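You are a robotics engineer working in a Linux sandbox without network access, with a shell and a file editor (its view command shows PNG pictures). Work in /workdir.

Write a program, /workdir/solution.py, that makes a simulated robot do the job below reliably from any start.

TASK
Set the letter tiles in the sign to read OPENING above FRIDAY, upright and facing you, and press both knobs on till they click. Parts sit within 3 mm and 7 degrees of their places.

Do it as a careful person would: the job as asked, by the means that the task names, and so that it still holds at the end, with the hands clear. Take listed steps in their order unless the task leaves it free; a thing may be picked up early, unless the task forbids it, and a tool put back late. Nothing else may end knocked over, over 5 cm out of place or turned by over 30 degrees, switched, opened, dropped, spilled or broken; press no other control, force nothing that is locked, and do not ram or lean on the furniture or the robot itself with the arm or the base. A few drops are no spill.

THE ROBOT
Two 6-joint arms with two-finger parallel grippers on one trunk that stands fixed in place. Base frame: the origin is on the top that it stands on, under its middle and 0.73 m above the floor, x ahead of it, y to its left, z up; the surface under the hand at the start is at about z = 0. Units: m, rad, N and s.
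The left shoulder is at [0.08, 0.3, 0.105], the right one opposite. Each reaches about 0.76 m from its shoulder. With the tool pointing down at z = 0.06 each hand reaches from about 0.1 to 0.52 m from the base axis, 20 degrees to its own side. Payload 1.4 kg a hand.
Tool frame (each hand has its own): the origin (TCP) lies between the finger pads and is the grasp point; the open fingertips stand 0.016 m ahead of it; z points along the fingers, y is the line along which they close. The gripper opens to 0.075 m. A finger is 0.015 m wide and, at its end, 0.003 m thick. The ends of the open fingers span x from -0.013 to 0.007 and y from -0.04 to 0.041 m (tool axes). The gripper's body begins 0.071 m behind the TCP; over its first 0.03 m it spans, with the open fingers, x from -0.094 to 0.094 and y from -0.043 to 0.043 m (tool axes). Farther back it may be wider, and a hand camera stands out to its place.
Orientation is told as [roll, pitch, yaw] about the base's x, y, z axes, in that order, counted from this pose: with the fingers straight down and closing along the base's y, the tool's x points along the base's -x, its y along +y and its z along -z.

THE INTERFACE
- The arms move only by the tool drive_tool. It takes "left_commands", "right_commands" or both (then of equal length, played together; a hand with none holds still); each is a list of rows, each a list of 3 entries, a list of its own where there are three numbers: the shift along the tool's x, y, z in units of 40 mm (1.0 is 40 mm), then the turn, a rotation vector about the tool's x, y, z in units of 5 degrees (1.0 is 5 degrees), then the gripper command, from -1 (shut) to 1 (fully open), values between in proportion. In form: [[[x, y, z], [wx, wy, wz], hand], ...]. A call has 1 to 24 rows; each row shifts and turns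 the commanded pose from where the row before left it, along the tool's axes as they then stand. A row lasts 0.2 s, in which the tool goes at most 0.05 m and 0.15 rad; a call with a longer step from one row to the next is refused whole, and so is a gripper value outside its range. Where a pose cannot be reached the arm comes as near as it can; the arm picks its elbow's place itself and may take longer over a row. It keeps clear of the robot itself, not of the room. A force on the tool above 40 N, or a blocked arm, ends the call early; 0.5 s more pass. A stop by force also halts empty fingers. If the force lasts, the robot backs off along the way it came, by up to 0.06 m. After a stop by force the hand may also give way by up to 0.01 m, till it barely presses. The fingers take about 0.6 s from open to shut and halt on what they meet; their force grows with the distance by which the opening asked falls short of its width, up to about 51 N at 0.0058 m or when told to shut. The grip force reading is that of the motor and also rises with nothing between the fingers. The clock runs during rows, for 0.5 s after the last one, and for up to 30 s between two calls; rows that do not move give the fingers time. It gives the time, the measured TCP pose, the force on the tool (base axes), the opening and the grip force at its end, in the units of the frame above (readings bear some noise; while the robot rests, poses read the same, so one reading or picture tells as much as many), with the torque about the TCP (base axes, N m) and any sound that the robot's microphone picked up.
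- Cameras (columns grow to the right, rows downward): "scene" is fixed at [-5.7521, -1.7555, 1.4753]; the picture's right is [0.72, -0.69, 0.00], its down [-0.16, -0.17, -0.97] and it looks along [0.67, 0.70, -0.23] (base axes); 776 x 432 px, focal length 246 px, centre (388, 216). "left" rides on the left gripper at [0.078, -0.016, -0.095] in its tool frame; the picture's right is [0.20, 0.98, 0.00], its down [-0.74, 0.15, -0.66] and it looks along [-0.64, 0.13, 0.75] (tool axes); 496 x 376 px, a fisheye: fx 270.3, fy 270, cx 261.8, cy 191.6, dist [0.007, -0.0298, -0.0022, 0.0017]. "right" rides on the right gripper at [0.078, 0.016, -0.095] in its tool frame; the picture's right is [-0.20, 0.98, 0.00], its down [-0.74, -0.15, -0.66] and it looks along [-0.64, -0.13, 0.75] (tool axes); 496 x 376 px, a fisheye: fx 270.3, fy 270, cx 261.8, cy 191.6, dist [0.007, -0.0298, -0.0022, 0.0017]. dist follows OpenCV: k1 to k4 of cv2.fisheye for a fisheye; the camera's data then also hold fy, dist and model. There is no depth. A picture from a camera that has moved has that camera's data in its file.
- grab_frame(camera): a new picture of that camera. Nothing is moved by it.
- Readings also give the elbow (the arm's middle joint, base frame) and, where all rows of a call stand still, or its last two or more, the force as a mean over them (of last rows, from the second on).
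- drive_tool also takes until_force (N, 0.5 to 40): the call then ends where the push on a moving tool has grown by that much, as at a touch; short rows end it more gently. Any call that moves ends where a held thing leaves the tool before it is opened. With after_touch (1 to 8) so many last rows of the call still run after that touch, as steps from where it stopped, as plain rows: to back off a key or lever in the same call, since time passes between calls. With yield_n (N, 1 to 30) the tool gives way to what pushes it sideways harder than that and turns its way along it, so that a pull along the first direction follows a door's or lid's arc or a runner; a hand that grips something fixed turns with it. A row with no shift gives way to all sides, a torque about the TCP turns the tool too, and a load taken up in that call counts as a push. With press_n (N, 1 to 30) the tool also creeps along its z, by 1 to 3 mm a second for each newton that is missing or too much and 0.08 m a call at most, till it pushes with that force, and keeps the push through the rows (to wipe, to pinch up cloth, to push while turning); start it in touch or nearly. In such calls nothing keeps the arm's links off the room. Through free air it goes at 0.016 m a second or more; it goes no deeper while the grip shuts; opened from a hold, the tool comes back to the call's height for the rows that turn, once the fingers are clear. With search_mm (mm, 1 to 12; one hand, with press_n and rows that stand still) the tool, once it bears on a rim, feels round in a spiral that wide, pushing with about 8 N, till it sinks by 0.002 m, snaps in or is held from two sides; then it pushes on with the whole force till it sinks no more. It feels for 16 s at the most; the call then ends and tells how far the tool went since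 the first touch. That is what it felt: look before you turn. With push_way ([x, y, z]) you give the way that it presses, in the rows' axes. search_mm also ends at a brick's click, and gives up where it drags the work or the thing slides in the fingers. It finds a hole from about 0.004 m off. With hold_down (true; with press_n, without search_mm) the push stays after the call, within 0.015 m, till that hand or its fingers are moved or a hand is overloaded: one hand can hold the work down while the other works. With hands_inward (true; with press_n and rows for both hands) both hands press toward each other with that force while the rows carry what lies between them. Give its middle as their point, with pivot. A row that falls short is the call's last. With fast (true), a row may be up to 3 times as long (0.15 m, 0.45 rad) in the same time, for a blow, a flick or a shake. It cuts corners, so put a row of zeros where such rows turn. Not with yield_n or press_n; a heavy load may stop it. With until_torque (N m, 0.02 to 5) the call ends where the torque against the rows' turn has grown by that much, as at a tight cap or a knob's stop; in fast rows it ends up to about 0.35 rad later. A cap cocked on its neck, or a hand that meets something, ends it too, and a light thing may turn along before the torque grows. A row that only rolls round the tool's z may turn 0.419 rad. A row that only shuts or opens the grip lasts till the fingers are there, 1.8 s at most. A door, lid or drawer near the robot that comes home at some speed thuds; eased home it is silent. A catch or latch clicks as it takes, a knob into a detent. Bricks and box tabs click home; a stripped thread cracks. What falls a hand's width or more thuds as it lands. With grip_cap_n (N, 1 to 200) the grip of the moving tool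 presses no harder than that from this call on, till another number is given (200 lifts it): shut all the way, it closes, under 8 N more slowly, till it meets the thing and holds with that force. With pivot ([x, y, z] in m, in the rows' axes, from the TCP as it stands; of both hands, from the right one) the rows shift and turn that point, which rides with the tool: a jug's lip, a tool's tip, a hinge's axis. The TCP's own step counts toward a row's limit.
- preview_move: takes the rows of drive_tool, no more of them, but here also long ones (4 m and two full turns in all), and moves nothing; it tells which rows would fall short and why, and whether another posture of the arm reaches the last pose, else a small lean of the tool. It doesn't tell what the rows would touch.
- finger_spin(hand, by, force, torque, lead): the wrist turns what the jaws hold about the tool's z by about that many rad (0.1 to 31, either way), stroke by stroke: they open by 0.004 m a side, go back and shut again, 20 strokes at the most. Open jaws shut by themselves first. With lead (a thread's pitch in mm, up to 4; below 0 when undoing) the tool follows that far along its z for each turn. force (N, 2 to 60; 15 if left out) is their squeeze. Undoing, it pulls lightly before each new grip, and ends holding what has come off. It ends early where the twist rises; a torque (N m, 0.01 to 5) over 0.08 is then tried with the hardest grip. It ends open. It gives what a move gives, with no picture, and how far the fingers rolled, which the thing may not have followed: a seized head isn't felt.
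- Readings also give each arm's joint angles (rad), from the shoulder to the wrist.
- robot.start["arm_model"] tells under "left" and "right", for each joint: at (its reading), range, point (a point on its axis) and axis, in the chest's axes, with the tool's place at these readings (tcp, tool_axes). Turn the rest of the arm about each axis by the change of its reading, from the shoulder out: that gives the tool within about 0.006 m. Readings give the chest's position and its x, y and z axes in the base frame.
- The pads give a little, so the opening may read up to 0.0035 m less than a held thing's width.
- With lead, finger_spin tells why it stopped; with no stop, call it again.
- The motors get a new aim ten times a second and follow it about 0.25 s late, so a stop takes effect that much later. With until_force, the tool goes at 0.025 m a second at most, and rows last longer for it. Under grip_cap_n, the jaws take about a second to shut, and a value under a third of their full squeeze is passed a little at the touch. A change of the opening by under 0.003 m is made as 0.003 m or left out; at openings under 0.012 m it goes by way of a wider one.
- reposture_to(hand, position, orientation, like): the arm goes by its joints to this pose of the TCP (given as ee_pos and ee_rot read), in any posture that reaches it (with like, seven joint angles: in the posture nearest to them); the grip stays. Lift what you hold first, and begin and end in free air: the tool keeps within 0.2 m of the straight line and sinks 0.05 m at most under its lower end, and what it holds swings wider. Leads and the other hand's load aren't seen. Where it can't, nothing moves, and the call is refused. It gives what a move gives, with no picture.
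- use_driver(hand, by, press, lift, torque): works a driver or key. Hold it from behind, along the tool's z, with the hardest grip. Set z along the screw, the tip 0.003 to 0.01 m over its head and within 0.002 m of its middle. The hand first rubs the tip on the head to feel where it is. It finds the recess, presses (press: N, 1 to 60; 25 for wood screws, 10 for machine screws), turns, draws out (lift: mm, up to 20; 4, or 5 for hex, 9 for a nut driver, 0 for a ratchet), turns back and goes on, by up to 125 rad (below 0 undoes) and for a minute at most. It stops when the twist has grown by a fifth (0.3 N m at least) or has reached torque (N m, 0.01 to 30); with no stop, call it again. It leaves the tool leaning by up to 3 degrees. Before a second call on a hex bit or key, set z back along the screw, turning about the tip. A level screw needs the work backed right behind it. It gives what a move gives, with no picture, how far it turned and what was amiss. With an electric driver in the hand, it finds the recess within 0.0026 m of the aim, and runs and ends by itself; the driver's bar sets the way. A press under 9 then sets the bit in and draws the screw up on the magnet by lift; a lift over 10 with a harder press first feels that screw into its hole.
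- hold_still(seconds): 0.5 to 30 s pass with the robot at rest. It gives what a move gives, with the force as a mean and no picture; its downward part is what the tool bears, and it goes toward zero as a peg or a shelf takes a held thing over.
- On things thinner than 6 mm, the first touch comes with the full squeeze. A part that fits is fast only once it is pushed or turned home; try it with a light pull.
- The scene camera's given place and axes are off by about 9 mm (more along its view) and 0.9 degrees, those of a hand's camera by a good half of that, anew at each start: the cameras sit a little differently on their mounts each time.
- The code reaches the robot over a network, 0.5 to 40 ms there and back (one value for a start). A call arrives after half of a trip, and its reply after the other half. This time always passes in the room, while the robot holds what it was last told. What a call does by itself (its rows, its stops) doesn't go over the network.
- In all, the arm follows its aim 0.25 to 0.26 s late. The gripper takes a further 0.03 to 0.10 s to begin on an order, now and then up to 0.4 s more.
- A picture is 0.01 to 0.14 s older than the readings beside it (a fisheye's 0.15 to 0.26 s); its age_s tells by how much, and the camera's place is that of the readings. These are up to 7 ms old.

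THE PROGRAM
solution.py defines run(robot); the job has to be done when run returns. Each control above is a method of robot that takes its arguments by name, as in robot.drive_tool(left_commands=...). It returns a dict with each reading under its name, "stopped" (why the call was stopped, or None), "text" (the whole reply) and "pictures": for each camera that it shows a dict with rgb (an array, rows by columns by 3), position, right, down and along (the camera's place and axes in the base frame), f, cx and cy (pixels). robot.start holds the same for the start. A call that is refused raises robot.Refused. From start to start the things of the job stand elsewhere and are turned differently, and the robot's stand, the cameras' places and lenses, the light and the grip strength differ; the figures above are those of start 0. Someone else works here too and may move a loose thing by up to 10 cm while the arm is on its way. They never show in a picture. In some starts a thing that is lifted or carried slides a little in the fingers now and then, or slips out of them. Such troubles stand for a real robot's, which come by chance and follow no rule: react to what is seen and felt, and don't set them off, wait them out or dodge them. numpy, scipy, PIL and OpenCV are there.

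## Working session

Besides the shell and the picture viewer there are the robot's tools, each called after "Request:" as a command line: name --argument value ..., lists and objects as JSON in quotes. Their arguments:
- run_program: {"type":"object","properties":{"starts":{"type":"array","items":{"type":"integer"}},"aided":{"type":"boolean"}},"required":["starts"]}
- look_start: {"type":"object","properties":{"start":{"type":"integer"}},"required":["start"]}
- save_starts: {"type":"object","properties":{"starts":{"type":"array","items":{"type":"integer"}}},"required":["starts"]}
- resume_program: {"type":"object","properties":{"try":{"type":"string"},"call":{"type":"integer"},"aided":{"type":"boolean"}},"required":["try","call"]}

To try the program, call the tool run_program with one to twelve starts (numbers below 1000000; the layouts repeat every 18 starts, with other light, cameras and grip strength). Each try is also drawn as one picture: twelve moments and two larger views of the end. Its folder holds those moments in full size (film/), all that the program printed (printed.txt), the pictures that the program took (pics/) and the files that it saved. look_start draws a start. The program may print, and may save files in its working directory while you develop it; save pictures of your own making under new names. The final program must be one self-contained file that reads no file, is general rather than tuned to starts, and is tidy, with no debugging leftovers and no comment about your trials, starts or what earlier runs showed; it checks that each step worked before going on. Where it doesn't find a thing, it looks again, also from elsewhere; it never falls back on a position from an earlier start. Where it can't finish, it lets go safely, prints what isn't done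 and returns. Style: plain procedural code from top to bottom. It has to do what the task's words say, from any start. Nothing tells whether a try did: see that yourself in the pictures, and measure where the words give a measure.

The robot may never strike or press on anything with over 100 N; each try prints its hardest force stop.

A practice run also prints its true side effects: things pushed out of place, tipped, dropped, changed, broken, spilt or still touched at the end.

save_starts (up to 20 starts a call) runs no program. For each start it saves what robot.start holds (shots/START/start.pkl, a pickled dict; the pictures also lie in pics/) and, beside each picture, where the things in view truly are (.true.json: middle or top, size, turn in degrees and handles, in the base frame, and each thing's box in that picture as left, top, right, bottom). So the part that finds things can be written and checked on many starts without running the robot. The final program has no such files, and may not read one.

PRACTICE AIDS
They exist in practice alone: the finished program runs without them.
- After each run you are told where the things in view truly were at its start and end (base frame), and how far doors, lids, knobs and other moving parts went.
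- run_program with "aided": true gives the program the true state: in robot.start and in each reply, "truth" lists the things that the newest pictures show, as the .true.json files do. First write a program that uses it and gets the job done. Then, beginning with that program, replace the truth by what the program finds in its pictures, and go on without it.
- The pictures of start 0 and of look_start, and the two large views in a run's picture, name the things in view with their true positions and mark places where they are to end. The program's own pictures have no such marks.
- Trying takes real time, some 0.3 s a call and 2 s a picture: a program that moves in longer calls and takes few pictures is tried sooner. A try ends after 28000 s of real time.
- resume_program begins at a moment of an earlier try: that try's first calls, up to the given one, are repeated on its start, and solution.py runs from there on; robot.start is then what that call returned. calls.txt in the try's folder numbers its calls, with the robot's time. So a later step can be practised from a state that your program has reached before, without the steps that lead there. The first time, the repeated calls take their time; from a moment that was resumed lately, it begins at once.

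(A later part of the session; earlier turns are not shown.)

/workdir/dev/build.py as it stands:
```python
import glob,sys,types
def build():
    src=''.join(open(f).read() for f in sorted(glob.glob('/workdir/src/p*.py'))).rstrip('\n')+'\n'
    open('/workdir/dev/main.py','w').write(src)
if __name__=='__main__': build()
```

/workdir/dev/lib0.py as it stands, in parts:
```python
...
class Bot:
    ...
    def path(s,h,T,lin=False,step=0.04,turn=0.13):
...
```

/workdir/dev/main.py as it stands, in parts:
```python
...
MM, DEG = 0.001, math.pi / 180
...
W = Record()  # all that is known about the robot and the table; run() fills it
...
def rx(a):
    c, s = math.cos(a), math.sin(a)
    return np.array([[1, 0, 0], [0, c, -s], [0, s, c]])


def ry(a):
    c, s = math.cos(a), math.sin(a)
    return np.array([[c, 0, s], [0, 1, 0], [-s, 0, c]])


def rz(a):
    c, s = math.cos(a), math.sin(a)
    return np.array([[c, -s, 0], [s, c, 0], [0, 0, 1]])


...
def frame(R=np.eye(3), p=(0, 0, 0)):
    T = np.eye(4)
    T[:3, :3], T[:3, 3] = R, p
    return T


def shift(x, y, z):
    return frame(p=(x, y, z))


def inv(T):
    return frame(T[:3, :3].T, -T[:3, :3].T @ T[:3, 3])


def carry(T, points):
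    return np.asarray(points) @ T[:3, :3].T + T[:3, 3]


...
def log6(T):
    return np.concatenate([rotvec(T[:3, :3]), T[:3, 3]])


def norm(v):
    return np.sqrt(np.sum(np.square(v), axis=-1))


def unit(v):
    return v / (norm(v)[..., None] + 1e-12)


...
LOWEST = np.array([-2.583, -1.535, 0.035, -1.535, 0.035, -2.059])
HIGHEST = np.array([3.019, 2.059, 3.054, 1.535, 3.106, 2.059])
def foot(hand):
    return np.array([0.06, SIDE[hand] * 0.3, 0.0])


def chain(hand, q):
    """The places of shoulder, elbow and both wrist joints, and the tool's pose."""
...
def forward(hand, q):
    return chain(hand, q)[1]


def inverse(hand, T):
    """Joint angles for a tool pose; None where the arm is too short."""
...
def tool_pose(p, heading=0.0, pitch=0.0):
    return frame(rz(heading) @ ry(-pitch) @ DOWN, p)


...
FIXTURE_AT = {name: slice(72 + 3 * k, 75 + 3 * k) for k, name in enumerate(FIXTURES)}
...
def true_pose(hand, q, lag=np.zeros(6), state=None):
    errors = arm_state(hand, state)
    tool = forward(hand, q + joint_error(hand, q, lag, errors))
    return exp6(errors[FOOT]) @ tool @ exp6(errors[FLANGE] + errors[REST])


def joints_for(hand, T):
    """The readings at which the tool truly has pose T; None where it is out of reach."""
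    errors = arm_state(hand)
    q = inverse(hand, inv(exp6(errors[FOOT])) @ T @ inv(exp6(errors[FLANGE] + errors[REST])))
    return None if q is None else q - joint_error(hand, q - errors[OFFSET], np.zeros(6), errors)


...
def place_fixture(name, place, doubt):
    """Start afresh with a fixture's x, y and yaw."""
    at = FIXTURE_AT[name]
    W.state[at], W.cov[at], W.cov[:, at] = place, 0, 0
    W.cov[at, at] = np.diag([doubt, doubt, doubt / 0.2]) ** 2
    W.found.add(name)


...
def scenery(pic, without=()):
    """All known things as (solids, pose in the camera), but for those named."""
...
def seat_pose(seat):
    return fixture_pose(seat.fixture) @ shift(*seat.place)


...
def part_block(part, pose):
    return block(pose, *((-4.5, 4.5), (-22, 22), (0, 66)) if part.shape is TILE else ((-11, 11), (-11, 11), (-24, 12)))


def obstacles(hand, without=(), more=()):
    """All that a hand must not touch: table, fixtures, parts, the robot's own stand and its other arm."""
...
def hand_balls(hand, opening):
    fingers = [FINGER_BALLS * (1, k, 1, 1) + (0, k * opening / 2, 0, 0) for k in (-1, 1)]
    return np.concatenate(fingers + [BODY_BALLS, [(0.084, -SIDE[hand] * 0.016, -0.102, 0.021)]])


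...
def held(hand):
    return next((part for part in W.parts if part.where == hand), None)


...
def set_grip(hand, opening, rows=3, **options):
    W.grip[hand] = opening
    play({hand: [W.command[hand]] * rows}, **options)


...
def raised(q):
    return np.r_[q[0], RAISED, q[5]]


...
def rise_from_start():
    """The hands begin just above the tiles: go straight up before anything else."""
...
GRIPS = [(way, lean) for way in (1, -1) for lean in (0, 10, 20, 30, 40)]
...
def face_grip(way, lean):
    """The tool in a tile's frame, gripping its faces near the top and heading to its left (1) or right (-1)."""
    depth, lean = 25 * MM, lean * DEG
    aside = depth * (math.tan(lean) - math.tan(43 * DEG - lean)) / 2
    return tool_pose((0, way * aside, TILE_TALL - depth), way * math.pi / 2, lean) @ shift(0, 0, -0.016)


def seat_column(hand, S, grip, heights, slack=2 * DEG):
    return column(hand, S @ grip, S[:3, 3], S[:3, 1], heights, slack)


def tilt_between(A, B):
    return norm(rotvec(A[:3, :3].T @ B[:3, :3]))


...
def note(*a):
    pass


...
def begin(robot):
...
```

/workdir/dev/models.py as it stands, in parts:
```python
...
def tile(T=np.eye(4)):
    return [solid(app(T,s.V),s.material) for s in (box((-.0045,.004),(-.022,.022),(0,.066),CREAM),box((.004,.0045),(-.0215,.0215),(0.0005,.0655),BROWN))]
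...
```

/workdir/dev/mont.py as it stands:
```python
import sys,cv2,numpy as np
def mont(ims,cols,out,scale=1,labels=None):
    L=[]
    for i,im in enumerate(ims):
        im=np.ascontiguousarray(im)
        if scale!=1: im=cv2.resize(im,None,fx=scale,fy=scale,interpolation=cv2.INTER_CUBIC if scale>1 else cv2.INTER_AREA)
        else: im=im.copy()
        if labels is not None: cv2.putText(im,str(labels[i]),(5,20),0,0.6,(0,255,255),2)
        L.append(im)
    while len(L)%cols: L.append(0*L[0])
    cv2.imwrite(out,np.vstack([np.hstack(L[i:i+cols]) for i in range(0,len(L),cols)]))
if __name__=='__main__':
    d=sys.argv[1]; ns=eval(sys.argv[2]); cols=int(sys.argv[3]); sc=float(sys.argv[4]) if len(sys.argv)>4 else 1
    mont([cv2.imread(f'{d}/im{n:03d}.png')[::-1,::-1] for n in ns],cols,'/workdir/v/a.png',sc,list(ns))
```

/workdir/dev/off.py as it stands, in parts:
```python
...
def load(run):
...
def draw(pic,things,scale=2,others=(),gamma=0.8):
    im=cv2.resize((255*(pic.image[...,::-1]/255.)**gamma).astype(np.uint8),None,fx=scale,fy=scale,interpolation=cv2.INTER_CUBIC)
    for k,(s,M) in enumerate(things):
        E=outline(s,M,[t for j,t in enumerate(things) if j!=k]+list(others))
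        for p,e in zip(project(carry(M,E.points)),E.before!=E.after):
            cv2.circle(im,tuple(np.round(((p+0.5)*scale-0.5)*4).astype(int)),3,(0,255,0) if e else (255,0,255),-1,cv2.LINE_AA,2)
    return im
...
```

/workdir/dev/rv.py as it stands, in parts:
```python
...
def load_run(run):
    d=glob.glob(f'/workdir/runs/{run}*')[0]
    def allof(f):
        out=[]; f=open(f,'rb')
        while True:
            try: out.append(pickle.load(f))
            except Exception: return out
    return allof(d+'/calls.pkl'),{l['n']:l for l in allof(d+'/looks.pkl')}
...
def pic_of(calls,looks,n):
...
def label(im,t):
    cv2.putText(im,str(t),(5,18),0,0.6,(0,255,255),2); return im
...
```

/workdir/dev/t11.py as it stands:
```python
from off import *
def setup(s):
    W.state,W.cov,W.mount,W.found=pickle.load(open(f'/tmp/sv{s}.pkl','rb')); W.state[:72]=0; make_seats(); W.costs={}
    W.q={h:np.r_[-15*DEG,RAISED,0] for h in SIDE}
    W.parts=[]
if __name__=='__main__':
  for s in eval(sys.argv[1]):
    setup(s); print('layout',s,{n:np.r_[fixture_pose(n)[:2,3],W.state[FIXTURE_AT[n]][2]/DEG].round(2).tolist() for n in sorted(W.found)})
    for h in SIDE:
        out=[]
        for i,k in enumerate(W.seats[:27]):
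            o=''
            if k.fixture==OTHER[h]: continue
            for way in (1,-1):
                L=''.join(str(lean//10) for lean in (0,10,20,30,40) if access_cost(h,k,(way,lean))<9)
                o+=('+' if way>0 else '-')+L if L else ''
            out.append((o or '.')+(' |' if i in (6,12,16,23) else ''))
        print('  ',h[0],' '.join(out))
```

```bash
cd /workdir/dev; cat > t14.py <<'E'
from t11 import *
def why(hand,seat,grip):
    S,G=seat_pose(seat),face_grip(*grip)
    out=f'{seat.name} {grip}: '
    for T in seat_column(hand,S,G,[0,seat.wall+0.008,0.045,0.078],3*DEG):
        q=joints_for(hand,T)
        others=[part_block(Record(shape=TILE),seat_pose(o)) for o in W.seats if o is not seat]
        room,balls=obstacles(hand,[],others),hand_balls(hand,PICK_OPENING)
        (shoulder, elbow, bend, wrist), tool = chain(hand, q)
        links = np.array([(*point, 0.048) for point in (wrist, bend, (bend + elbow) / 2, elbow)])
        points, way = carry(tool, balls[:, :3]) - shoulder, unit(elbow - shoulder)
        own = (norm(points - np.outer((points @ way).clip(0, UPPER), way)) - balls[:, 3]).min() - 0.045
        out+=f' t{tilt_between(S@G,T)/DEG:.0f} {np.round(q/DEG).astype(int)[1:4]} {own/MM:.0f} {gap(room,np.eye(4),links)/MM:.0f} {gap(room,true_pose(hand,q),balls)/MM:.0f};'
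    print(out)
setup(12)
for i in (5,6,11,12):
    for g in ((1,0),(1,20)): why('right',W.seats[i],g)
setup(5)
for g in ((1,0),(1,20),(-1,0)): why('left',W.seats[18],g)
E
python3 t14.py
```

```text
sign 1.6 (1, 0):  t0 [-21 125  76] 76 40 15; t0 [-21 120  82] 84 40 15; t4 [-25 117  84] 87 40 25;
sign 1.6 (1, 20):  t0 [-23 125  78] 75 40 17; t0 [-22 119  84] 84 40 23; t8 [-31 119  84] 82 40 30;
sign 1.7 (1, 0):  t0 [-23 126  77] 76 40 15; t0 [-23 120  82] 85 40 18; t4 [-27 118  85] 88 40 30;
sign 1.7 (1, 20):  t0 [-19 123  83] 80 40 17; t10 [-29 124  84] 73 40 23;
sign 2.5 (1, 0):  t0 [-32 140  72] 12 40 15; t0 [-32 135  77] 20 40 15; t0 [-32 130  82] 29 40 23;
sign 2.5 (1, 20): 
sign 2.6 (1, 0): 
sign 2.6 (1, 20): 
left 2.2 (1, 0):  t0 [-29 139  70] 31 40 17; t0 [-29 135  75] 36 40 18; t0 [-29 129  80] 48 40 28;
left 2.2 (1, 20):  t0 [-31 139  73] 30 40 20; t0 [-31 135  77] 34 40 26; t0 [-31 128  83] 46 40 34;
left 2.2 (-1, 0):  t0 [-31 140  71] 31 40 17; t0 [-31 136  76] 35 40 18; t0 [-31 129  81] 47 40 28;
```

```bash
cd /workdir/dev; cat > t15.py <<'E'
from rv import *
calls,looks=load_run(sys.argv[1]); ims=[]
for n in eval(sys.argv[2]):
    pic=pic_of(calls,looks,n); p=held(pic.hand); th=scenery(pic,[p])
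    im=draw(pic,[(p.shape,inv(W.mount[pic.hand])@p.pose)],4,th,0.6)
    ims.append(label(im[150*4:376*4,200*4:310*4].copy(),n)); print(n,log6(inv(face_grip(1,10))@inv(p.pose))/np.r_[[DEG]*3,[MM]*3])
cv2.imwrite('/tmp/v.png',np.hstack(ims))
E
python3 t15.py 010 "[240,246,250,68]"
```

```text
240 [ 0.235 -0.023 -0.046 -0.52  -0.04   1.337]
246 [ 0.383 -3.662  0.021 -0.183 -0.08   0.249]
250 [ 0.228 -1.132  0.237 -0.58  -0.046 -0.687]
68 [ 32.97   -0.002 176.66  -17.602  -0.26    2.49 ]
```

View /tmp/v.png

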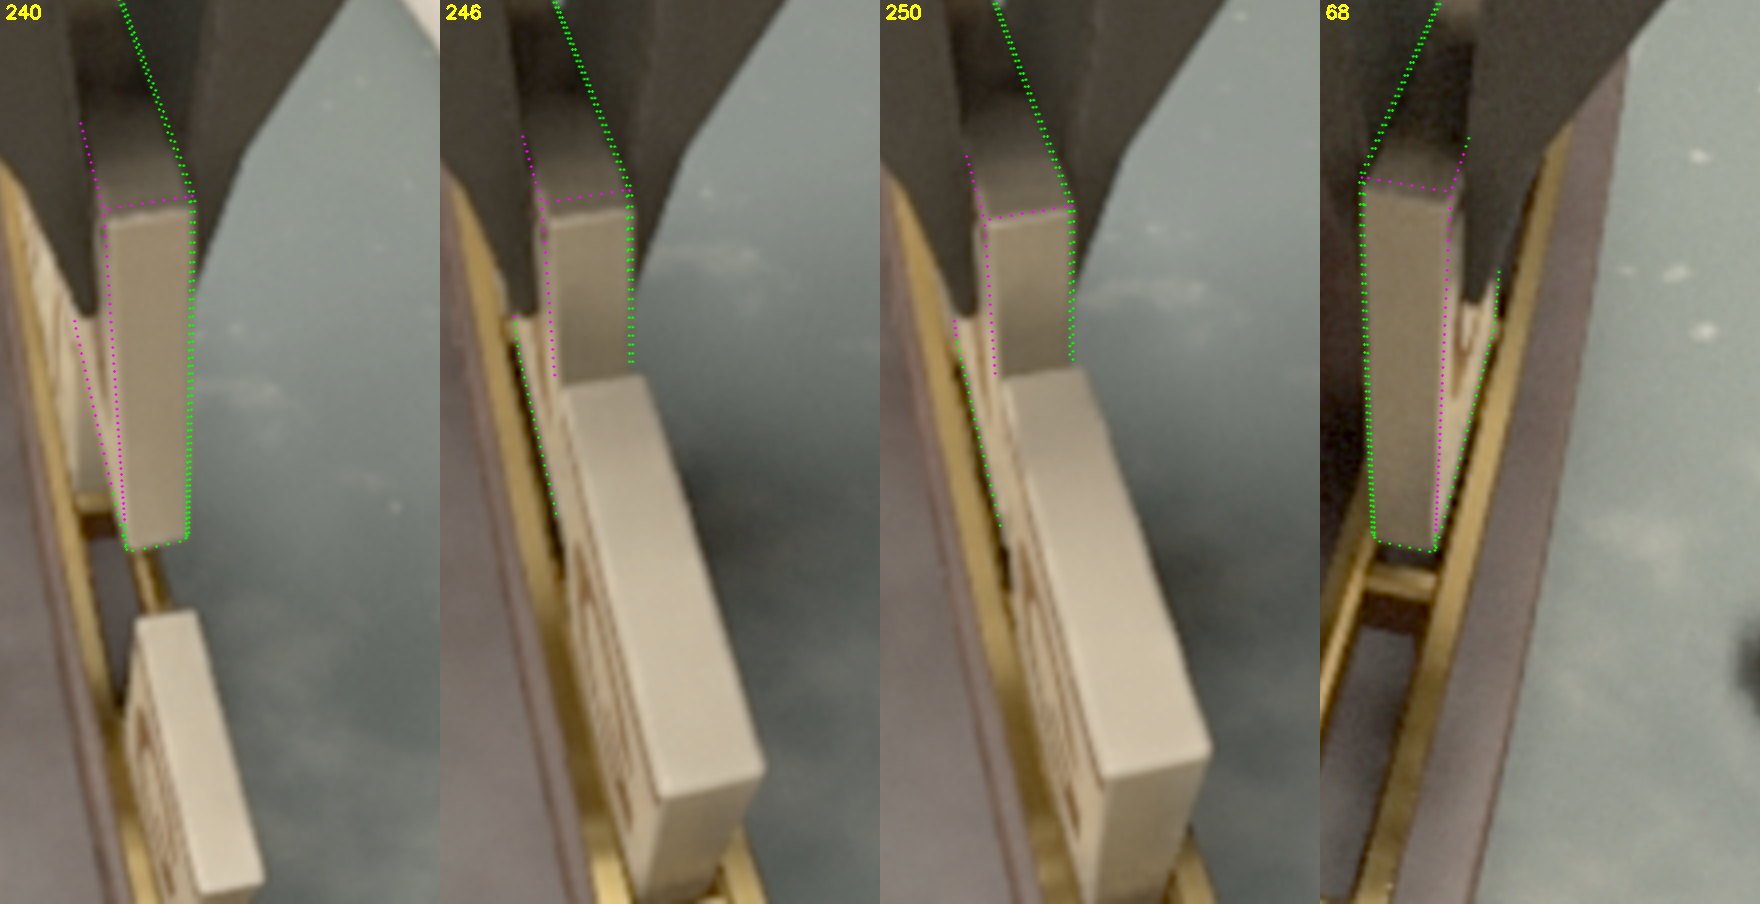

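```bash
cd /workdir; cat > solution.py <<'E'
import sys; sys.path.insert(0,'/workdir/dev')
import harness
from main import *
import main
def job(robot):
    begin(robot); rise_from_start()
    h='right'
    for q in ([12,-37,142,75,90,-78],[12,-42,142,80,90,-78],[12,-48,140,85,90,-78],[12,-55,135,85,90,-78],[12,-60,125,85,90,-78],[12,-40,148,75,90,-78],[12,-40,148,75,90,0],[12,-45,150,80,70,-90],[12,-30,150,70,90,0],[12,-30,160,60,90,0],[40,-45,140,85,90,-78],[-60,-50,130,85,90,0]):
        T=forward(h,np.radians(q)); s=log6(inv(forward(h,W.command[h]))@T)
        r=robot.preview_move(right_commands=[[(s[3:]/0.04).tolist(),(s[:3]/(5*DEG)).tolist(),0]])
        main.note(q,T[:3,3]/MM,r['text'][:260].replace('\n',' '))
def run(robot): harness.run(robot,job)
E
```

```text
(no output)
```

Request:
run_program --starts '[12]'

```text
start 12: the program ran to its end; ended at 5 s after 15 calls; force stops 0; side effects: none; picture: runs/011_start12/film.png
truly, at the start (base frame, m): letter d tile middle [0.381, 0.195, 0.073], turned -111.0 degrees; letter n tile middle [0.362, 0.144, 0.073], turned -111.0 degrees; letter a tile middle [0.342, 0.094, 0.073], turned -111.0 degrees; letter i tile middle [0.323, 0.043, 0.073], turned -111.0 degrees; letter r tile middle [0.316, 0.22, 0.045], turned -111.0 degrees; letter g tile middle [0.296, 0.169, 0.045], turned -111.0 degrees; letter o tile middle [0.277, 0.119, 0.045], turned -111.0 degrees; letter y tile middle [0.214, -0.452, 0.073], turned -88.0 degrees; letter p tile middle [0.216, -0.506, 0.073], turned -88.0 degrees; letter i tile middle [0.219, -0.614, 0.073], turned -88.0 degrees; letter e tile middle [0.146, -0.508, 0.045], turned -88.0 degrees; letter f tile middle [0.147, -0.562, 0.045], turned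 -88.0 degrees; letter n tile middle [0.149, -0.616, 0.045], turned -88.0 degrees; sign knob middle [0.213, 0.315, 0.012], turned 16.0 degrees; sign knob middle [0.324, -0.438, 0.012], turned 101.0 degrees; sign drawing middle [0.538, 0.148, 0.133], turned -94.0 degrees
truly, at the end (base frame, m): letter d tile middle [0.381, 0.195, 0.073], turned -111.0 degrees; letter n tile middle [0.362, 0.144, 0.073], turned -111.0 degrees; letter a tile middle [0.342, 0.094, 0.073], turned -111.0 degrees; letter i tile middle [0.323, 0.043, 0.073], turned -111.0 degrees; letter r tile middle [0.316, 0.22, 0.045], turned -111.0 degrees; letter g tile middle [0.296, 0.169, 0.045], turned -111.0 degrees; letter o tile middle [0.277, 0.119, 0.045], turned -111.0 degrees; letter y tile middle [0.214, -0.452, 0.073], turned -88.0 degrees; letter p tile middle [0.216, -0.506, 0.073], turned -88.0 degrees; letter i tile middle [0.219, -0.614, 0.073], turned -88.0 degrees; letter e tile middle [0.146, -0.508, 0.045], turned -88.0 degrees; letter f tile middle [0.147, -0.562, 0.045], turned -88.0 degrees; letter n tile middle [0.149, -0.616, 0.045], turned -88.0 degrees; sign knob middle [0.213, 0.315, 0.012], turned 16.0 degrees; sign knob middle [0.324, -0.438, 0.012], turned 101.0 degrees; tile holder middle [0.319, 0.132, 0.026], turned -111.0 degrees
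calls 15 real 14 cpu 0
```

```bash
cd /workdir; cat runs/011*/log.txt
```

```text
   4 [12.0 -37.0 142.0 75.0 90.0 -78.0] [170.8 -320.4 70.2] right hand would fall short: row 1 (row 1: the arm would meet the robot's body; short by 0.014 m and 0.105 rad; no clear posture reaches the last pose from here; it does with the tool turned by [0.0, 0.262, 0.0] rad about the base axes)
   5 [12.0 -42.0 142.0 80.0 90.0 -78.0] [153.0 -324.2 77.5] right hand would fall short: row 1 (row 1: the arm would meet the robot's body; short by 0.029 m and 0.227 rad; no clear posture reaches the last pose from here)
   6 [12.0 -48.0 140.0 85.0 90.0 -78.0] [141.5 -326.7 92.7] right hand would fall short: row 1 (row 1: the arm would meet the robot's body; short by 0.035 m and 0.262 rad; no clear posture reaches the last pose from here)
   7 [12.0 -55.0 135.0 85.0 90.0 -78.0] [155.0 -323.8 123.7] right hand would fall short: row 1 (row 1: the arm would meet the robot's body; short by 0.012 m and 0.105 rad; no clear posture reaches the last pose from here)
   8 [12.0 -60.0 125.0 85.0 90.0 -78.0] [167.0 -321.3 182.3] every row is in reach
   9 [12.0 -40.0 148.0 75.0 90.0 -78.0] [147.3 -325.4 49.2] right hand would fall short: row 1 (row 1: the arm would meet the robot's body; short by 0.048 m and 0.332 rad; no clear posture reaches the last pose from here)
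  10 [12.0 -40.0 148.0 75.0 90.0 0.0] [104.4 -290.6 51.0] right hand would fall short: row 1 (row 1: the arm would meet the robot's body; short by 0.085 m and 0.14 rad; no clear posture reaches the last pose from here)
  11 [12.0 -45.0 150.0 80.0 70.0 -90.0] [119.5 -271.5 41.9] right hand would fall short: row 1 (row 1: the arm would meet the robot's body; short by 0.076 m and 0.524 rad; no clear posture reaches the last pose from here)
  12 [12.0 -30.0 150.0 70.0 90.0 0.0] [104.1 -290.6 34.2] right hand would fall short: row 1 (row 1: the arm would meet the robot's body; short by 0.092 m and 0.175 rad; no clear posture reaches the last pose from here)
  13 [12.0 -30.0 160.0 60.0 90.0 0.0] [88.6 -293.9 -6.8] right hand would fall short: row 1 (row 1: the arm would meet the robot's body; short by 0.135 m and 0.244 rad; no clear posture reaches the last pose from here)
  14 [40.0 -45.0 140.0 85.0 90.0 -78.0] [143.9 -285.7 89.9] right hand would fall short: row 1 (row 1: the arm would meet the robot's body; short by 0.035 m and 0.349 rad; no clear posture reaches the last pose from here)
  15 [-60.0 -50.0 130.0 85.0 90.0 0.0] [94.1 -359.1 132.9] right hand would fall short: row 1 (row 1: the arm would meet the robot's body; short by 0.003 m and 0.017 rad; no clear posture reaches the last pose from here)
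```

```bash
cd /workdir; cat > solution.py <<'E'
import sys,os; sys.path.insert(0,'/workdir/dev')
import harness,pickle
from main import *
import main
def job(robot):
    begin(robot); rise_from_start()
    rnd=np.random.default_rng(int(os.getcwd().split('start')[-1])); out=[]
    h='right'
    while len(out)<250:
        sw=rnd.uniform(-60,95)*DEG
        T=tool_pose(foot(h)+rz(sw)@(rnd.uniform(0.08,0.21),0,rnd.uniform(0.01,0.2)),sw+rnd.uniform(-125,125)*DEG,rnd.uniform(-40,55)*DEG)@frame(rx(rnd.normal()*6*DEG))
        q=inverse(h,T)
        if q is None or min((q-LOWEST).min(),(HIGHEST-q).min())<1*DEG: continue
        q0=q.copy(); q0[1:4]=np.radians([-10,95,80])
        rows=[]; A=forward(h,W.command[h])
        for qq in (raised(q),(q0+q)/2,q):
            B=forward(h,qq); s=log6(inv(A)@B); A=B; rows.append([(s[3:]/0.04).tolist(),(s[:3]/(5*DEG)).tolist(),0])
        try: r=robot.preview_move(right_commands=rows)
        except robot.Refused: continue
        out.append((q,r['text']))
    pickle.dump(out,open('prev.pkl','wb'))
def run(robot): harness.run(robot,job)
E
```

```text
(no output)
```

Request:
run_program --starts '[0,1,2]'

```text
start 0: the program ran to its end; ended at 10 s after 253 calls; force stops 0; side effects: none; picture: runs/012_start0/film.png
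truly, at the start (base frame, m): letter d tile middle [0.288, 0.147, 0.073], turned -115.0 degrees; letter n tile middle [0.265, 0.099, 0.073], turned -115.0 degrees; letter r tile middle [0.224, 0.177, 0.045], turned -115.0 degrees; letter y tile middle [0.438, -0.493, 0.073], turned -117.0 degrees; letter p tile middle [0.413, -0.541, 0.073], turned -117.0 degrees; letter i tile middle [0.364, -0.638, 0.073], turned -117.0 degrees; letter e tile middle [0.351, -0.509, 0.045], turned -117.0 degrees; letter f tile middle [0.326, -0.558, 0.045], turned -117.0 degrees; letter n tile middle [0.302, -0.606, 0.045], turned -117.0 degrees; sign knob middle [0.464, 0.139, 0.012], turned -102.0 degrees; sign knob middle [0.225, -0.204, 0.012], turned -161.0 degrees; tile holder middle [0.221, 0.089, 0.026], turned -115.0 degrees; tile holder middle [0.37, -0.549, 0.026], turned -117.0 degrees; sign drawing middle [0.642, 0.112, 0.133], turned -87.0 degrees; letter s tile middle [0.389, -0.589, 0.073], turned -117.0 degrees; letter carton middle [0.65, -0.6, 0.04], turned -84.0 degrees
truly, at the end (base frame, m): letter d tile middle [0.288, 0.147, 0.073], turned -115.0 degrees; letter n tile middle [0.265, 0.099, 0.073], turned -115.0 degrees; letter a tile middle [0.241, 0.05, 0.073], turned -115.0 degrees; letter i tile middle [0.218, 0.001, 0.073], turned -115.0 degrees; letter r tile middle [0.224, 0.177, 0.045], turned -115.0 degrees; letter y tile middle [0.438, -0.493, 0.073], turned -117.0 degrees; letter p tile middle [0.413, -0.541, 0.073], turned -117.0 degrees; letter i tile middle [0.364, -0.638, 0.073], turned -117.0 degrees; letter e tile middle [0.351, -0.509, 0.045], turned -117.0 degrees; letter f tile middle [0.326, -0.558, 0.045], turned -117.0 degrees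; letter n tile middle [0.302, -0.606, 0.045], turned -117.0 degrees; sign knob middle [0.464, 0.139, 0.012], turned -102.0 degrees; sign knob middle [0.225, -0.204, 0.012], turned -161.0 degrees; tile holder middle [0.221, 0.089, 0.026], turned -115.0 degrees; tile holder middle [0.37, -0.549, 0.026], turned -117.0 degrees; letter s tile middle [0.389, -0.589, 0.073], turned -117.0 degrees
calls 253 real 70 cpu 1

start 1: the program ran to its end; ended at 6 s after 253 calls; force stops 0; side effects: none; picture: runs/012_start1/film.png
truly, at the start (base frame, m): letter n tile middle [0.434, 0.341, 0.073], turned -124.0 degrees; letter a tile middle [0.409, 0.294, 0.073], turned -124.0 degrees; letter i tile middle [0.379, 0.249, 0.073], turned -124.0 degrees; letter r tile middle [0.411, 0.422, 0.045], turned -124.0 degrees; letter g tile middle [0.381, 0.377, 0.045], turned -124.0 degrees; letter o tile middle [0.351, 0.333, 0.045], turned -124.0 degrees; letter y tile middle [0.509, -0.243, 0.073], turned -117.0 degrees; letter p tile middle [0.485, -0.291, 0.073], turned -117.0 degrees; letter i tile middle [0.437, -0.388, 0.073], turned -117.0 degrees; letter e tile middle [0.423, -0.26, 0.045], turned -117.0 degrees; letter f tile middle [0.398, -0.308, 0.045], turned -117.0 degrees; letter n tile middle [0.374, -0.357, 0.045], turned -117.0 degrees; sign knob middle [0.427, 0.009, 0.012], turned -77.0 degrees; sign knob middle [0.237, -0.364, 0.012], turned -68.0 degrees; letter s tile middle [0.461, -0.34, 0.073], turned -117.0 degrees; tile holder middle [0.395, 0.336, 0.026], turned -124.0 degrees
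truly, at the end (base frame, m): letter n tile middle [0.434, 0.341, 0.073], turned -124.0 degrees; letter a tile middle [0.409, 0.294, 0.073], turned -124.0 degrees; letter i tile middle [0.379, 0.249, 0.073], turned -124.0 degrees; letter r tile middle [0.411, 0.422, 0.045], turned -124.0 degrees; letter g tile middle [0.381, 0.377, 0.045], turned -124.0 degrees; letter o tile middle [0.351, 0.333, 0.045], turned -124.0 degrees; letter y tile middle [0.509, -0.243, 0.073], turned -117.0 degrees; letter p tile middle [0.485, -0.291, 0.073], turned -117.0 degrees; letter i tile middle [0.437, -0.388, 0.073], turned -117.0 degrees; letter e tile middle [0.423, -0.26, 0.045], turned -117.0 degrees; letter f tile middle [0.398, -0.308, 0.045], turned -117.0 degrees; letter n tile middle [0.374, -0.357, 0.045], turned -117.0 degrees; sign knob middle [0.427, 0.009, 0.012], turned -77.0 degrees; sign knob middle [0.237, -0.364, 0.012], turned -68.0 degrees; letter s tile middle [0.461, -0.34, 0.073], turned -117.0 degrees; tile holder middle [0.395, 0.336, 0.026], turned -124.0 degrees
calls 253 real 63 cpu 1

start 2: the program ran to its end; ended at 6 s after 253 calls; force stops 0; side effects: none; picture: runs/012_start2/film.png
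truly, at the start (base frame, m): letter d tile middle [0.301, 0.33, 0.073], turned -94.0 degrees; letter n tile middle [0.296, 0.275, 0.073], turned -95.0 degrees; letter a tile middle [0.292, 0.221, 0.073], turned -95.0 degrees; letter i tile middle [0.287, 0.168, 0.073], turned -95.0 degrees; letter r tile middle [0.23, 0.335, 0.045], turned -95.0 degrees; letter g tile middle [0.226, 0.281, 0.045], turned -95.0 degrees; letter o tile middle [0.222, 0.227, 0.045], turned -95.0 degrees; letter y tile middle [0.28, -0.401, 0.073], turned -80.0 degrees; letter p tile middle [0.289, -0.454, 0.073], turned -80.0 degrees; letter i tile middle [0.307, -0.56, 0.073], turned -80.0 degrees; letter e tile middle [0.22, -0.466, 0.045], turned -80.0 degrees; letter f tile middle [0.229, -0.519, 0.045], turned -80.0 degrees; letter n tile middle [0.238, -0.572, 0.045], turned -80.0 degrees; sign knob middle [0.334, 0.43, 0.012], turned -45.0 degrees; letter s tile middle [0.298, -0.507, 0.073], turned -80.0 degrees; tile holder middle [0.259, -0.487, 0.026], turned -80.0 degrees
truly, at the end (base frame, m): letter d tile middle [0.301, 0.33, 0.073], turned -94.0 degrees; letter n tile middle [0.296, 0.275, 0.073], turned -95.0 degrees; letter a tile middle [0.292, 0.221, 0.073], turned -95.0 degrees; letter i tile middle [0.287, 0.168, 0.073], turned -95.0 degrees; letter r tile middle [0.23, 0.335, 0.045], turned -95.0 degrees; letter g tile middle [0.226, 0.281, 0.045], turned -95.0 degrees; letter o tile middle [0.222, 0.227, 0.045], turned -95.0 degrees; letter y tile middle [0.28, -0.401, 0.073], turned -80.0 degrees; letter p tile middle [0.289, -0.454, 0.073], turned -80.0 degrees; letter i tile middle [0.307, -0.56, 0.073], turned -80.0 degrees; letter e tile middle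 [0.22, -0.466, 0.045], turned -80.0 degrees; letter f tile middle [0.229, -0.519, 0.045], turned -80.0 degrees; letter n tile middle [0.238, -0.572, 0.045], turned -80.0 degrees; sign knob middle [0.334, 0.43, 0.012], turned -45.0 degrees; sign knob middle [0.461, -0.396, 0.012], turned 41.0 degrees; letter s tile middle [0.298, -0.507, 0.073], turned -80.0 degrees
calls 253 real 73 cpu 1
```

```bash
cd /workdir/dev; cat > t16.py <<'E'
from off import *
import re,collections
from scipy.optimize import minimize
D=sum((pickle.load(open(f'/workdir/runs/012_start{s}/prev.pkl','rb')) for s in range(3)),[])
print(collections.Counter(re.sub(r'[-\d.]+','#',t)[:150] for q,t in D).most_common(8))
Q=np.array([q for q,t in D]); bad=np.array(['row 3' in t or '3 (' in t for q,t in D]); print(bad.mean())
C=[chain('right',q) for q in Q]; T=np.array([c[1] for c in C]); J=np.array([c[0] for c in C]); f=foot('right')
r=np.hypot(*(T[:,:2,3]-f[:2]).T)
im=np.full((600,1000,3),255,np.uint8)
for q,t,b,rr in zip(Q,T,bad,r):
    cv2.circle(im,(int((rr-0.07)*3000),int(590-t[2,3]*2800)),3,(0,0,255) if b else (0,160,0),-1)
    cv2.circle(im,(int(500+(q[1]/DEG+90)*5.5),int(590-(q[2]/DEG-80)*6.5)),3,(0,0,255) if b else (0,160,0),-1)
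cv2.imwrite('/tmp/v.png',im)
pickle.dump((Q,bad,T,J),open('/tmp/self.pkl','wb'))
E
python3 t16.py
```

```text
[('every row is in reach', 417), ("right hand would fall short: row # (row #: the arm would meet the robot's body; short by # m and # rad; no clear posture reaches the last pose from he", 185), ('right hand would fall short: row # (row #: joint # at its end (# is at the shoulder); short by # m and # rad; another posture of the arm reaches the l', 38), ('right hand would fall short: row #, #, # (row #: joint # at its end (# is at the shoulder); short by # m and # rad; another posture of the arm reaches', 35), ('right hand would fall short: row #, #, # (row #: joint # at its end (# is at the shoulder); short by # m and # rad; no clear posture reaches the last ', 33), ('right hand would fall short: row #, # (row #: joint # at its end (# is at the shoulder); short by # m and # rad; another posture of the arm reaches th', 18), ('right hand would fall short: row #, # (row #: joint # at its end (# is at the shoulder); short by # m and # rad; no clear posture reaches the last pos', 14), ("right hand would fall short: row #, # (row #: the arm would meet the robot's body; short by # m and # rad; no clear posture reaches the last pose from", 3)]
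0.36666666666666664
```

View /tmp/v.png

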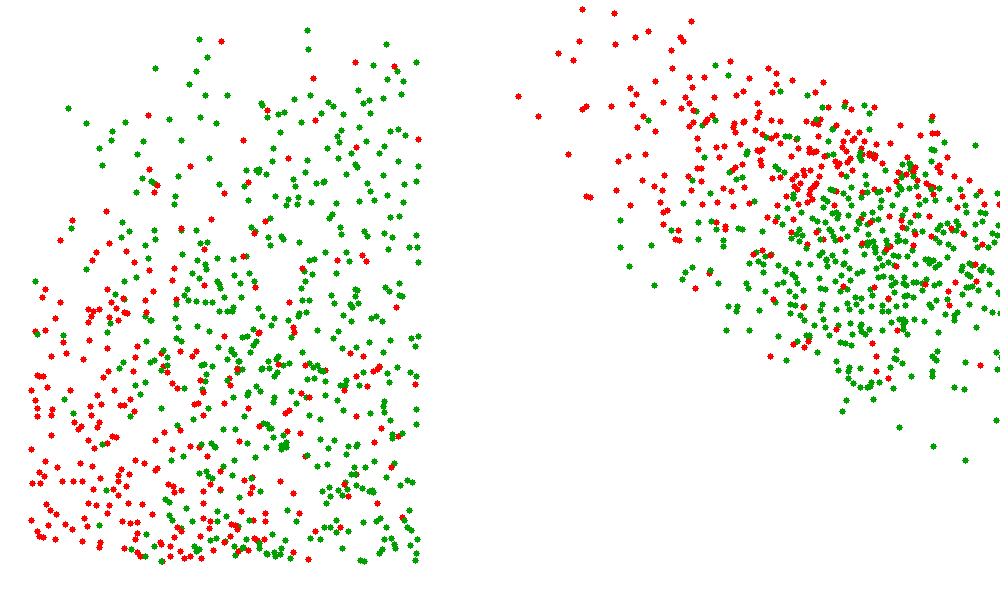

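```bash
cd /workdir/dev; cat > t16.py <<'E'
from off import *
from scipy.optimize import minimize
D=sum((pickle.load(open(f'/workdir/runs/012_start{s}/prev.pkl','rb')) for s in range(3)),[])
D=[(q,t) for q,t in D if 'every row' in t or ("robot's body" in t and 'no clear' in t)]
Q=np.array([q for q,t in D]); bad=np.array(['body' in t for q,t in D]); print(len(D),bad.mean())
C=[chain('right',q) for q in Q]; T=np.array([c[1] for c in C]); J=np.array([c[0] for c in C]); f=foot('right')
def seg(P,a,b):
    w=(b-a); s=(((P-a[:,None])*w[:,None]).sum(-1)/(w*w).sum(-1)[:,None]).clip(0,1)
    return norm(P-a[:,None]-s[...,None]*w[:,None])
def model(p,K):
    B=p[3:].reshape(K,4)*MM
    P=np.einsum('nij,kj->nki',T[:,:3,:3],B[:,:3])+T[:,None,:3,3]
    a=np.tile(f,(len(Q),1))
    d=np.c_[seg(P,a,a+(0,0,p[0]*MM))-B[:,3]-0.045,seg(P,J[:,0],J[:,1])-B[:,3]-p[1]*MM]
    return -np.log(np.exp(-d/0.002).sum(1))*0.002,d
y=np.where(bad,-1,1)
for init in ([(84,16,-102,35),(-40,0,-90,50),(0,0,0,20)],[(84,16,-102,35),(-40,0,-90,50),(-44,0,-166,50),(0,0,0,20)],[(84,16,-102,35),(-40,30,-90,40),(-40,-30,-90,40),(-44,0,-166,50),(0,0,0,20)]):
    K=len(init); p0=np.r_[105,45,0,np.ravel(init)]
    r=minimize(lambda p:np.logaddexp(0,-y*model(p,K)[0]/0.002).sum()+((p-p0)**2).sum()/40**2,p0,method='BFGS')
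    m,d=model(r.x,K); print(r.fun,r.x[:2].round(),r.x[3:].reshape(K,4).round().tolist(),'wrong',np.sort((m/MM)[y*m<0]).round(1),np.bincount(d.argmin(1)[bad]))
E
python3 t16.py
```

```text
608 0.31414473684210525
198.54202478091798 [105.  49.] [[86.0, 20.0, -136.0, 17.0], [-28.0, 4.0, -87.0, 72.0], [-14.0, -31.0, -8.0, 20.0]] wrong [-16.7  -8.6  -5.8  -4.9  -4.4  -3.1  -3.   -2.8  -2.7  -2.7  -2.4  -2.4  -2.2  -2.   -0.9  -0.8  -0.5  -0.3  -0.2  -0.1  -0.    0.5   1.4   1.5   1.7   3.1   3.4   4.    4.9   7.4  10.3  14.4  18.7  22.   29.9  32.1
  34.8  37.3  58.1] [  5   0   0  71 109   6]
198.54200486702794 [105.  49.] [[86.0, 20.0, -136.0, 17.0], [-28.0, 4.0, -87.0, 72.0], [-44.0, 0.0, -166.0, 50.0], [-14.0, -31.0, -8.0, 20.0]] wrong [-16.7  -8.6  -5.8  -4.9  -4.4  -3.1  -3.   -2.8  -2.7  -2.7  -2.4  -2.4  -2.2  -2.   -0.9  -0.8  -0.5  -0.3  -0.2  -0.1  -0.    0.5   1.4   1.5   1.7   3.1   3.4   4.    4.9   7.4  10.3  14.4  18.7  22.   29.9  32.1
  34.8  37.3  58.1] [  5   0   0   0  71 109   0   6]
183.46586821784743 [105.  49.] [[83.0, 18.0, -132.0, 19.0], [-10.0, 48.0, -77.0, 32.0], [-23.0, -16.0, -81.0, 55.0], [-66.0, 19.0, -159.0, 64.0], [-13.0, -31.0, -7.0, 19.0]] wrong [-15.6  -7.9  -7.   -5.4  -5.3  -3.4  -3.2  -3.1  -2.2  -1.4  -1.   -0.6  -0.2  -0.    0.2   0.4   1.5   1.6   2.    2.    2.6   2.7   4.9  10.5  12.9  14.6  22.5  28.1  28.8  32.1  37.8  51.8] [ 5  2  0  0  0 84 49 44  2  5]
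```

```bash
cd /workdir/dev; cat >> t16.py <<'E'
for i in np.argsort(y*m)[:16]: print(round(m[i]/MM),np.round(Q[i]/DEG).astype(int),np.round(T[i,:3,3]/MM).astype(int),'cam',np.round(carry(T[i],(0.084,0.016,-0.102))/MM).astype(int),D[i][1][60:125])
E
python3 t16.py | tail -16
```

```text
52 [ 97   2 125  71  99 -44] [  97 -138   57] cam [ 130 -166  182] t the robot's body; short by 0.004 m and 0.017 rad; no clear post
38 [102  -8 124  68  92 -27] [  50 -122   78] cam [  85 -193  186] t the robot's body; short by 0.009 m and 0.017 rad; no clear post
32 [ 86  15 111  85  88  -2] [  66 -137   80] cam [  56 -157  212] t the robot's body; short by 0.017 m and 0.105 rad; no clear post
29 [ 68   8 131  72  82  16] [  65 -191   41] cam [  39 -191  171] t the robot's body; short by 0.03 m and 0.122 rad; no clear postu
28 [ 99  -7 139  57  95 -50] [  85 -147   18] cam [ 137 -189  134] t the robot's body; short by 0.039 m and 0.07 rad; no clear postu
22 [-90  -7 144  56  72  31] [ 134 -416   19] cam [ 157 -377  144] t the robot's body; short by 0.024 m and 0.052 rad; no clear post
-16 [ -9 -30 151  56  74 -51] [ 174 -305   14] cam [  93 -375   94] 
15 [ 57 -14 138  65  88 -35] [ 142 -209   43] cam [ 140 -283  154] t the robot's body; short by 0.011 m and 0.017 rad; no clear post
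13 [111 -17 136  72 104 -62] [  87 -156   73] cam [ 136 -171  196] ld meet the robot's body; short by 0.018 m and 0.122 rad; no clea
10 [ 85 -32 152  45  85 -45] [  90 -147   18] cam [ 139 -245   93] t the robot's body; short by 0.017 m and 0.0 rad; no clear postur
-8 [-10 -27 154  57 136  89] [ 154 -407   19] cam [ 193 -280   28] 
-7 [ 95 -17 142  76 125 -44] [ 174 -209   99] cam [ 156 -238  228] 
-5 [-12  -4 148  56 112 -33] [ 123 -401   12] cam [  89 -385  140] 
-5 [ 20 -49 133  71  87 -17] [ 175 -260  129] cam [  68 -317  184] 
5 [-73 -32 152  53  90  96] [ 148 -432   18] cam [ 230 -420  122] t the robot's body; short by 0.017 m and 0.017 rad; no clear post
-3 [-24 -15 135  76  90 -24] [ 135 -352   68] cam [  79 -350  189] 
```

```bash
cd /workdir/dev; cat > t17.py <<'E'
exec(open('t16.py').read().split('def model')[0])
def model(p,K):
    B=p[5:].reshape(K,4)*MM
    P=np.einsum('nij,kj->nki',T[:,:3,:3],B[:,:3])+T[:,None,:3,3]
    a=np.tile(f,(len(Q),1))
    d=np.c_[seg(P,a,a+(0,0,0.105))-B[:,3]-p[0]*MM,seg(P,J[:,0],J[:,1])-B[:,3]-p[1]*MM,seg(P,0*a+(p[4]*MM,0,0),0*a+(p[4]*MM,0,p[3]*MM))-B[:,3]-p[2]*MM]
    return -np.log(np.exp(-d/0.002).sum(1))*0.002,d
y=np.where(bad,-1,1)
for init in ([(84,16,-102,35),(-30,0,-90,70),(0,0,0,20)],[(84,16,-102,35),(-20,30,-90,40),(-20,-30,-90,40),(-44,0,-150,60),(0,0,0,20)],[(84,16,-120,25),(-20,30,-90,40),(-20,-30,-90,40),(-60,0,-100,50),(0,20,0,20),(0,-20,0,20)]):
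    K=len(init); p0=np.r_[55,49,110,150,0,np.ravel(init)]
    r=minimize(lambda p:np.logaddexp(0,-y*model(p,K)[0]/0.002).sum()+((p-p0)**2).sum()/40**2,p0,method='BFGS')
    m,d=model(r.x,K); print(round(r.fun),r.x[:5].round(),r.x[5:].reshape(K,4).round().tolist(),'wrong',np.sort((m/MM)[y*m<0]).round(1),np.bincount(d.argmin(1)[bad]))
E
python3 t17.py
```

```text
608 0.31414473684210525
129 [ 48.  44. 112. 144. -93.] [[79.0, 17.0, -125.0, 23.0], [-31.0, 1.0, -83.0, 78.0], [-4.0, 2.0, -2.0, 15.0]] wrong [-19.9 -12.3  -9.5  -5.   -3.5  -3.   -2.8  -2.6  -2.5  -2.2  -2.2  -2.1  -1.9  -1.7  -1.1  -1.   -0.9  -0.7  -0.6  -0.3   0.5   0.5   0.5   0.7   0.7   0.8   1.1   2.2   2.5   2.6   3.6   4.1   6.7   8.5  11.9  13.4
  15.4  21.5  28.9] [  9   0   0  70 106   0   0   6]
94 [ 67.  49.  68. 158. -42.] [[81.0, 21.0, -128.0, 15.0], [-28.0, 43.0, -92.0, 33.0], [-18.0, -16.0, -65.0, 49.0], [-68.0, -31.0, -154.0, 53.0], [-7.0, 34.0, 3.0, 15.0]] wrong [-5.9 -4.7 -4.5 -4.2 -3.2 -3.  -2.8 -2.7 -2.7 -2.1 -1.3 -1.  -1.  -0.6 -0.1 -0.   0.2  0.6  1.   1.7  1.7  2.4  2.6  2.9  6.   7.5 10.8 15.4 20.8 28.2] [46 24 24  2 12 41 10 25  0  0  0  1  0  6]
80 [ 55.  38.  93.  81. -21.] [[81.0, 21.0, -129.0, 27.0], [-22.0, 60.0, -89.0, 30.0], [3.0, -25.0, -93.0, 38.0], [-50.0, -39.0, -104.0, 42.0], [1.0, 42.0, -7.0, 18.0], [1.0, -60.0, -20.0, 13.0]] wrong [-4.7 -3.9 -2.8 -2.8 -2.5 -1.6 -1.6 -1.2 -1.1 -1.1 -0.8 -0.6 -0.3 -0.   0.6  0.8  0.9  1.2  1.5  1.7  3.1  6.5  7.   7.9 14.5 15.5 18.8] [45 21  6  1 12 27 42 10  8  5  3  2  0  2  0  7]
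```

```bash
cd /workdir; cat > solution.py <<'E'
import sys,os; sys.path.insert(0,'/workdir/dev')
import harness,pickle
from main import *
import main
def ok(robot,h,q):
    rows=[]; A=forward(h,W.command[h]); way=[W.command[h],raised(q),q]
    for a,b in zip(way,way[1:]):
        for qq in np.linspace(a,b,4)[1:]:
            B=forward(h,qq); s=log6(inv(A)@B); A=B; rows.append([(s[3:]/0.04).tolist(),(s[:3]/(5*DEG)).tolist(),W.grip[h]/0.0375-1])
    r=robot.preview_move(**{h+'_commands':rows})
    return r
def job(robot):
    begin(robot); rise_from_start()
    h='right'
    place_fixture('sign',pickle.load(open('/tmp/sv12.pkl','rb'))[0][FIXTURE_AT['sign']],0.001); main.note(W.state[FIXTURE_AT['sign']]*1000)
    for op in (0.075,0.02):
        set_grip(h,op)
        for k in (11,12):
            for g in GRIPS:
                o=''
                for z in (0,0.008,0.024):
                    for t in (0,5,10):
                        q=inverse(h,seat_pose(W.seats[k])@shift(0,0,z)@frame(ry(t*DEG))@face_grip(*g))
                        if min((q-LOWEST).min(),(HIGHEST-q).min())<0: o+='L'; continue
                        if op>0.05 and z>0: continue
                        r=ok(robot,h,q); o+='.' if 'fall short' in r['text'] else 'Y'
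                    o+=' '
                main.note(op,k,g,o)
    main.note(r.keys(),r)
def run(robot): harness.run(robot,job)
E
```

```text
(no output)
```

Request:
run_program --starts '[12]'

```text
start 12: the program ran to its end; ended at 15 s after 186 calls; force stops 0; side effects: none; picture: runs/013_start12/film.png
truly, at the start (base frame, m): letter d tile middle [0.381, 0.195, 0.073], turned -111.0 degrees; letter n tile middle [0.362, 0.144, 0.073], turned -111.0 degrees; letter a tile middle [0.342, 0.094, 0.073], turned -111.0 degrees; letter i tile middle [0.323, 0.043, 0.073], turned -111.0 degrees; letter r tile middle [0.316, 0.22, 0.045], turned -111.0 degrees; letter g tile middle [0.296, 0.169, 0.045], turned -111.0 degrees; letter o tile middle [0.277, 0.119, 0.045], turned -111.0 degrees; letter y tile middle [0.214, -0.452, 0.073], turned -88.0 degrees; letter p tile middle [0.216, -0.506, 0.073], turned -88.0 degrees; letter i tile middle [0.219, -0.614, 0.073], turned -88.0 degrees; letter e tile middle [0.146, -0.508, 0.045], turned -88.0 degrees; letter f tile middle [0.147, -0.562, 0.045], turned -88.0 degrees; letter n tile middle [0.149, -0.616, 0.045], turned -88.0 degrees; sign knob middle [0.213, 0.315, 0.012], turned 16.0 degrees; sign knob middle [0.324, -0.438, 0.012], turned 101.0 degrees; sign drawing middle [0.538, 0.148, 0.133], turned -94.0 degrees
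truly, at the end (base frame, m): letter d tile middle [0.381, 0.195, 0.073], turned -111.0 degrees; letter n tile middle [0.362, 0.144, 0.073], turned -111.0 degrees; letter a tile middle [0.342, 0.094, 0.073], turned -111.0 degrees; letter i tile middle [0.323, 0.043, 0.073], turned -111.0 degrees; letter r tile middle [0.316, 0.22, 0.045], turned -111.0 degrees; letter g tile middle [0.296, 0.169, 0.045], turned -111.0 degrees; letter o tile middle [0.277, 0.119, 0.045], turned -111.0 degrees; letter y tile middle [0.214, -0.452, 0.073], turned -88.0 degrees; letter p tile middle [0.216, -0.506, 0.073], turned -88.0 degrees; letter i tile middle [0.219, -0.614, 0.073], turned -88.0 degrees; letter e tile middle [0.146, -0.508, 0.045], turned -88.0 degrees; letter f tile middle [0.147, -0.562, 0.045], turned -88.0 degrees; letter n tile middle [0.149, -0.616, 0.045], turned -88.0 degrees; sign knob middle [0.213, 0.315, 0.012], turned 16.0 degrees; sign knob middle [0.324, -0.438, 0.012], turned 101.0 degrees; tile holder middle [0.319, 0.132, 0.026], turned -111.0 degrees
calls 186 real 58 cpu 1
```

```bash
cd /workdir; cat runs/013*/log.txt | cut -c1-300
```

```text
   3 [198.3 -183.3 3.4]
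   7 0.07 11 (1, 0) .YY   
  10 0.07 11 (1, 10) ..Y   
  13 0.07 11 (1, 20) ..Y   
  16 0.07 11 (1, 30) ..Y   
  19 0.07 11 (1, 40) ...   
  22 0.07 11 (-1, 0) ..Y   
  25 0.07 11 (-1, 10) ..Y   
  27 0.07 11 (-1, 20) LYY L LL 
  27 0.07 11 (-1, 30) LLL LLL LLL 
  27 0.07 11 (-1, 40) LLL LLL LLL 
  30 0.07 12 (1, 0) ..Y   
  33 0.07 12 (1, 10) ..Y   
  36 0.07 12 (1, 20) ..Y   
  38 0.07 12 (1, 30) L.Y L LLL 
  38 0.07 12 (1, 40) LLL LLL LLL 
  41 0.07 12 (-1, 0) ..Y   
  44 0.07 12 (-1, 10) ..Y   
  47 0.07 12 (-1, 20) ..Y   
  50 0.07 12 (-1, 30) ..Y   
  50 0.07 12 (-1, 40) LLL LLL LLL 
  60 0.02 11 (1, 0) YYY YYY YYY 
  69 0.02 11 (1, 10) YYY YYY YYY 
  78 0.02 11 (1, 20) YYY YYY YYY 
  87 0.02 11 (1, 30) YYY YYY YYY 
  96 0.02 11 (1, 40) YYY YYY YYY 
 105 0.02 11 (-1, 0) YYY YYY YYY 
 114 0.02 11 (-1, 10) YYY YYY YYY 
 119 0.02 11 (-1, 20) LYY LYY LYL 
 119 0.02 11 (-1, 30) LLL LLL LLL 
 119 0.02 11 (-1, 40) LLL LLL LLL 
 128 0.02 12 (1, 0) YYY YYY YYY 
 137 0.02 12 (1, 10) YYY YYY YYY 
 146 0.02 12 (1, 20) YYY YYY YYY 
 150 0.02 12 (1, 30) LYY LYY LLL 
 150 0.02 12 (1, 40) LLL LLL LLL 
 159 0.02 12 (-1, 0) YYY YYY YYY 
 168 0.02 12 (-1, 10) YYY YYY YYY 
 177 0.02 12 (-1, 20) YYY YYY YYY 
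 186 0.02 12 (-1, 30) YYY YYY YYY 
 186 0.02 12 (-1, 40) LLL LLL LLL 
 186 dict_keys(['stopped', 'text', 'every row is in reach', 'pictures']) {'stopped': None, 'text': 'every row is in reach', 'every row is in reach': '', 'pictures': {}}
```

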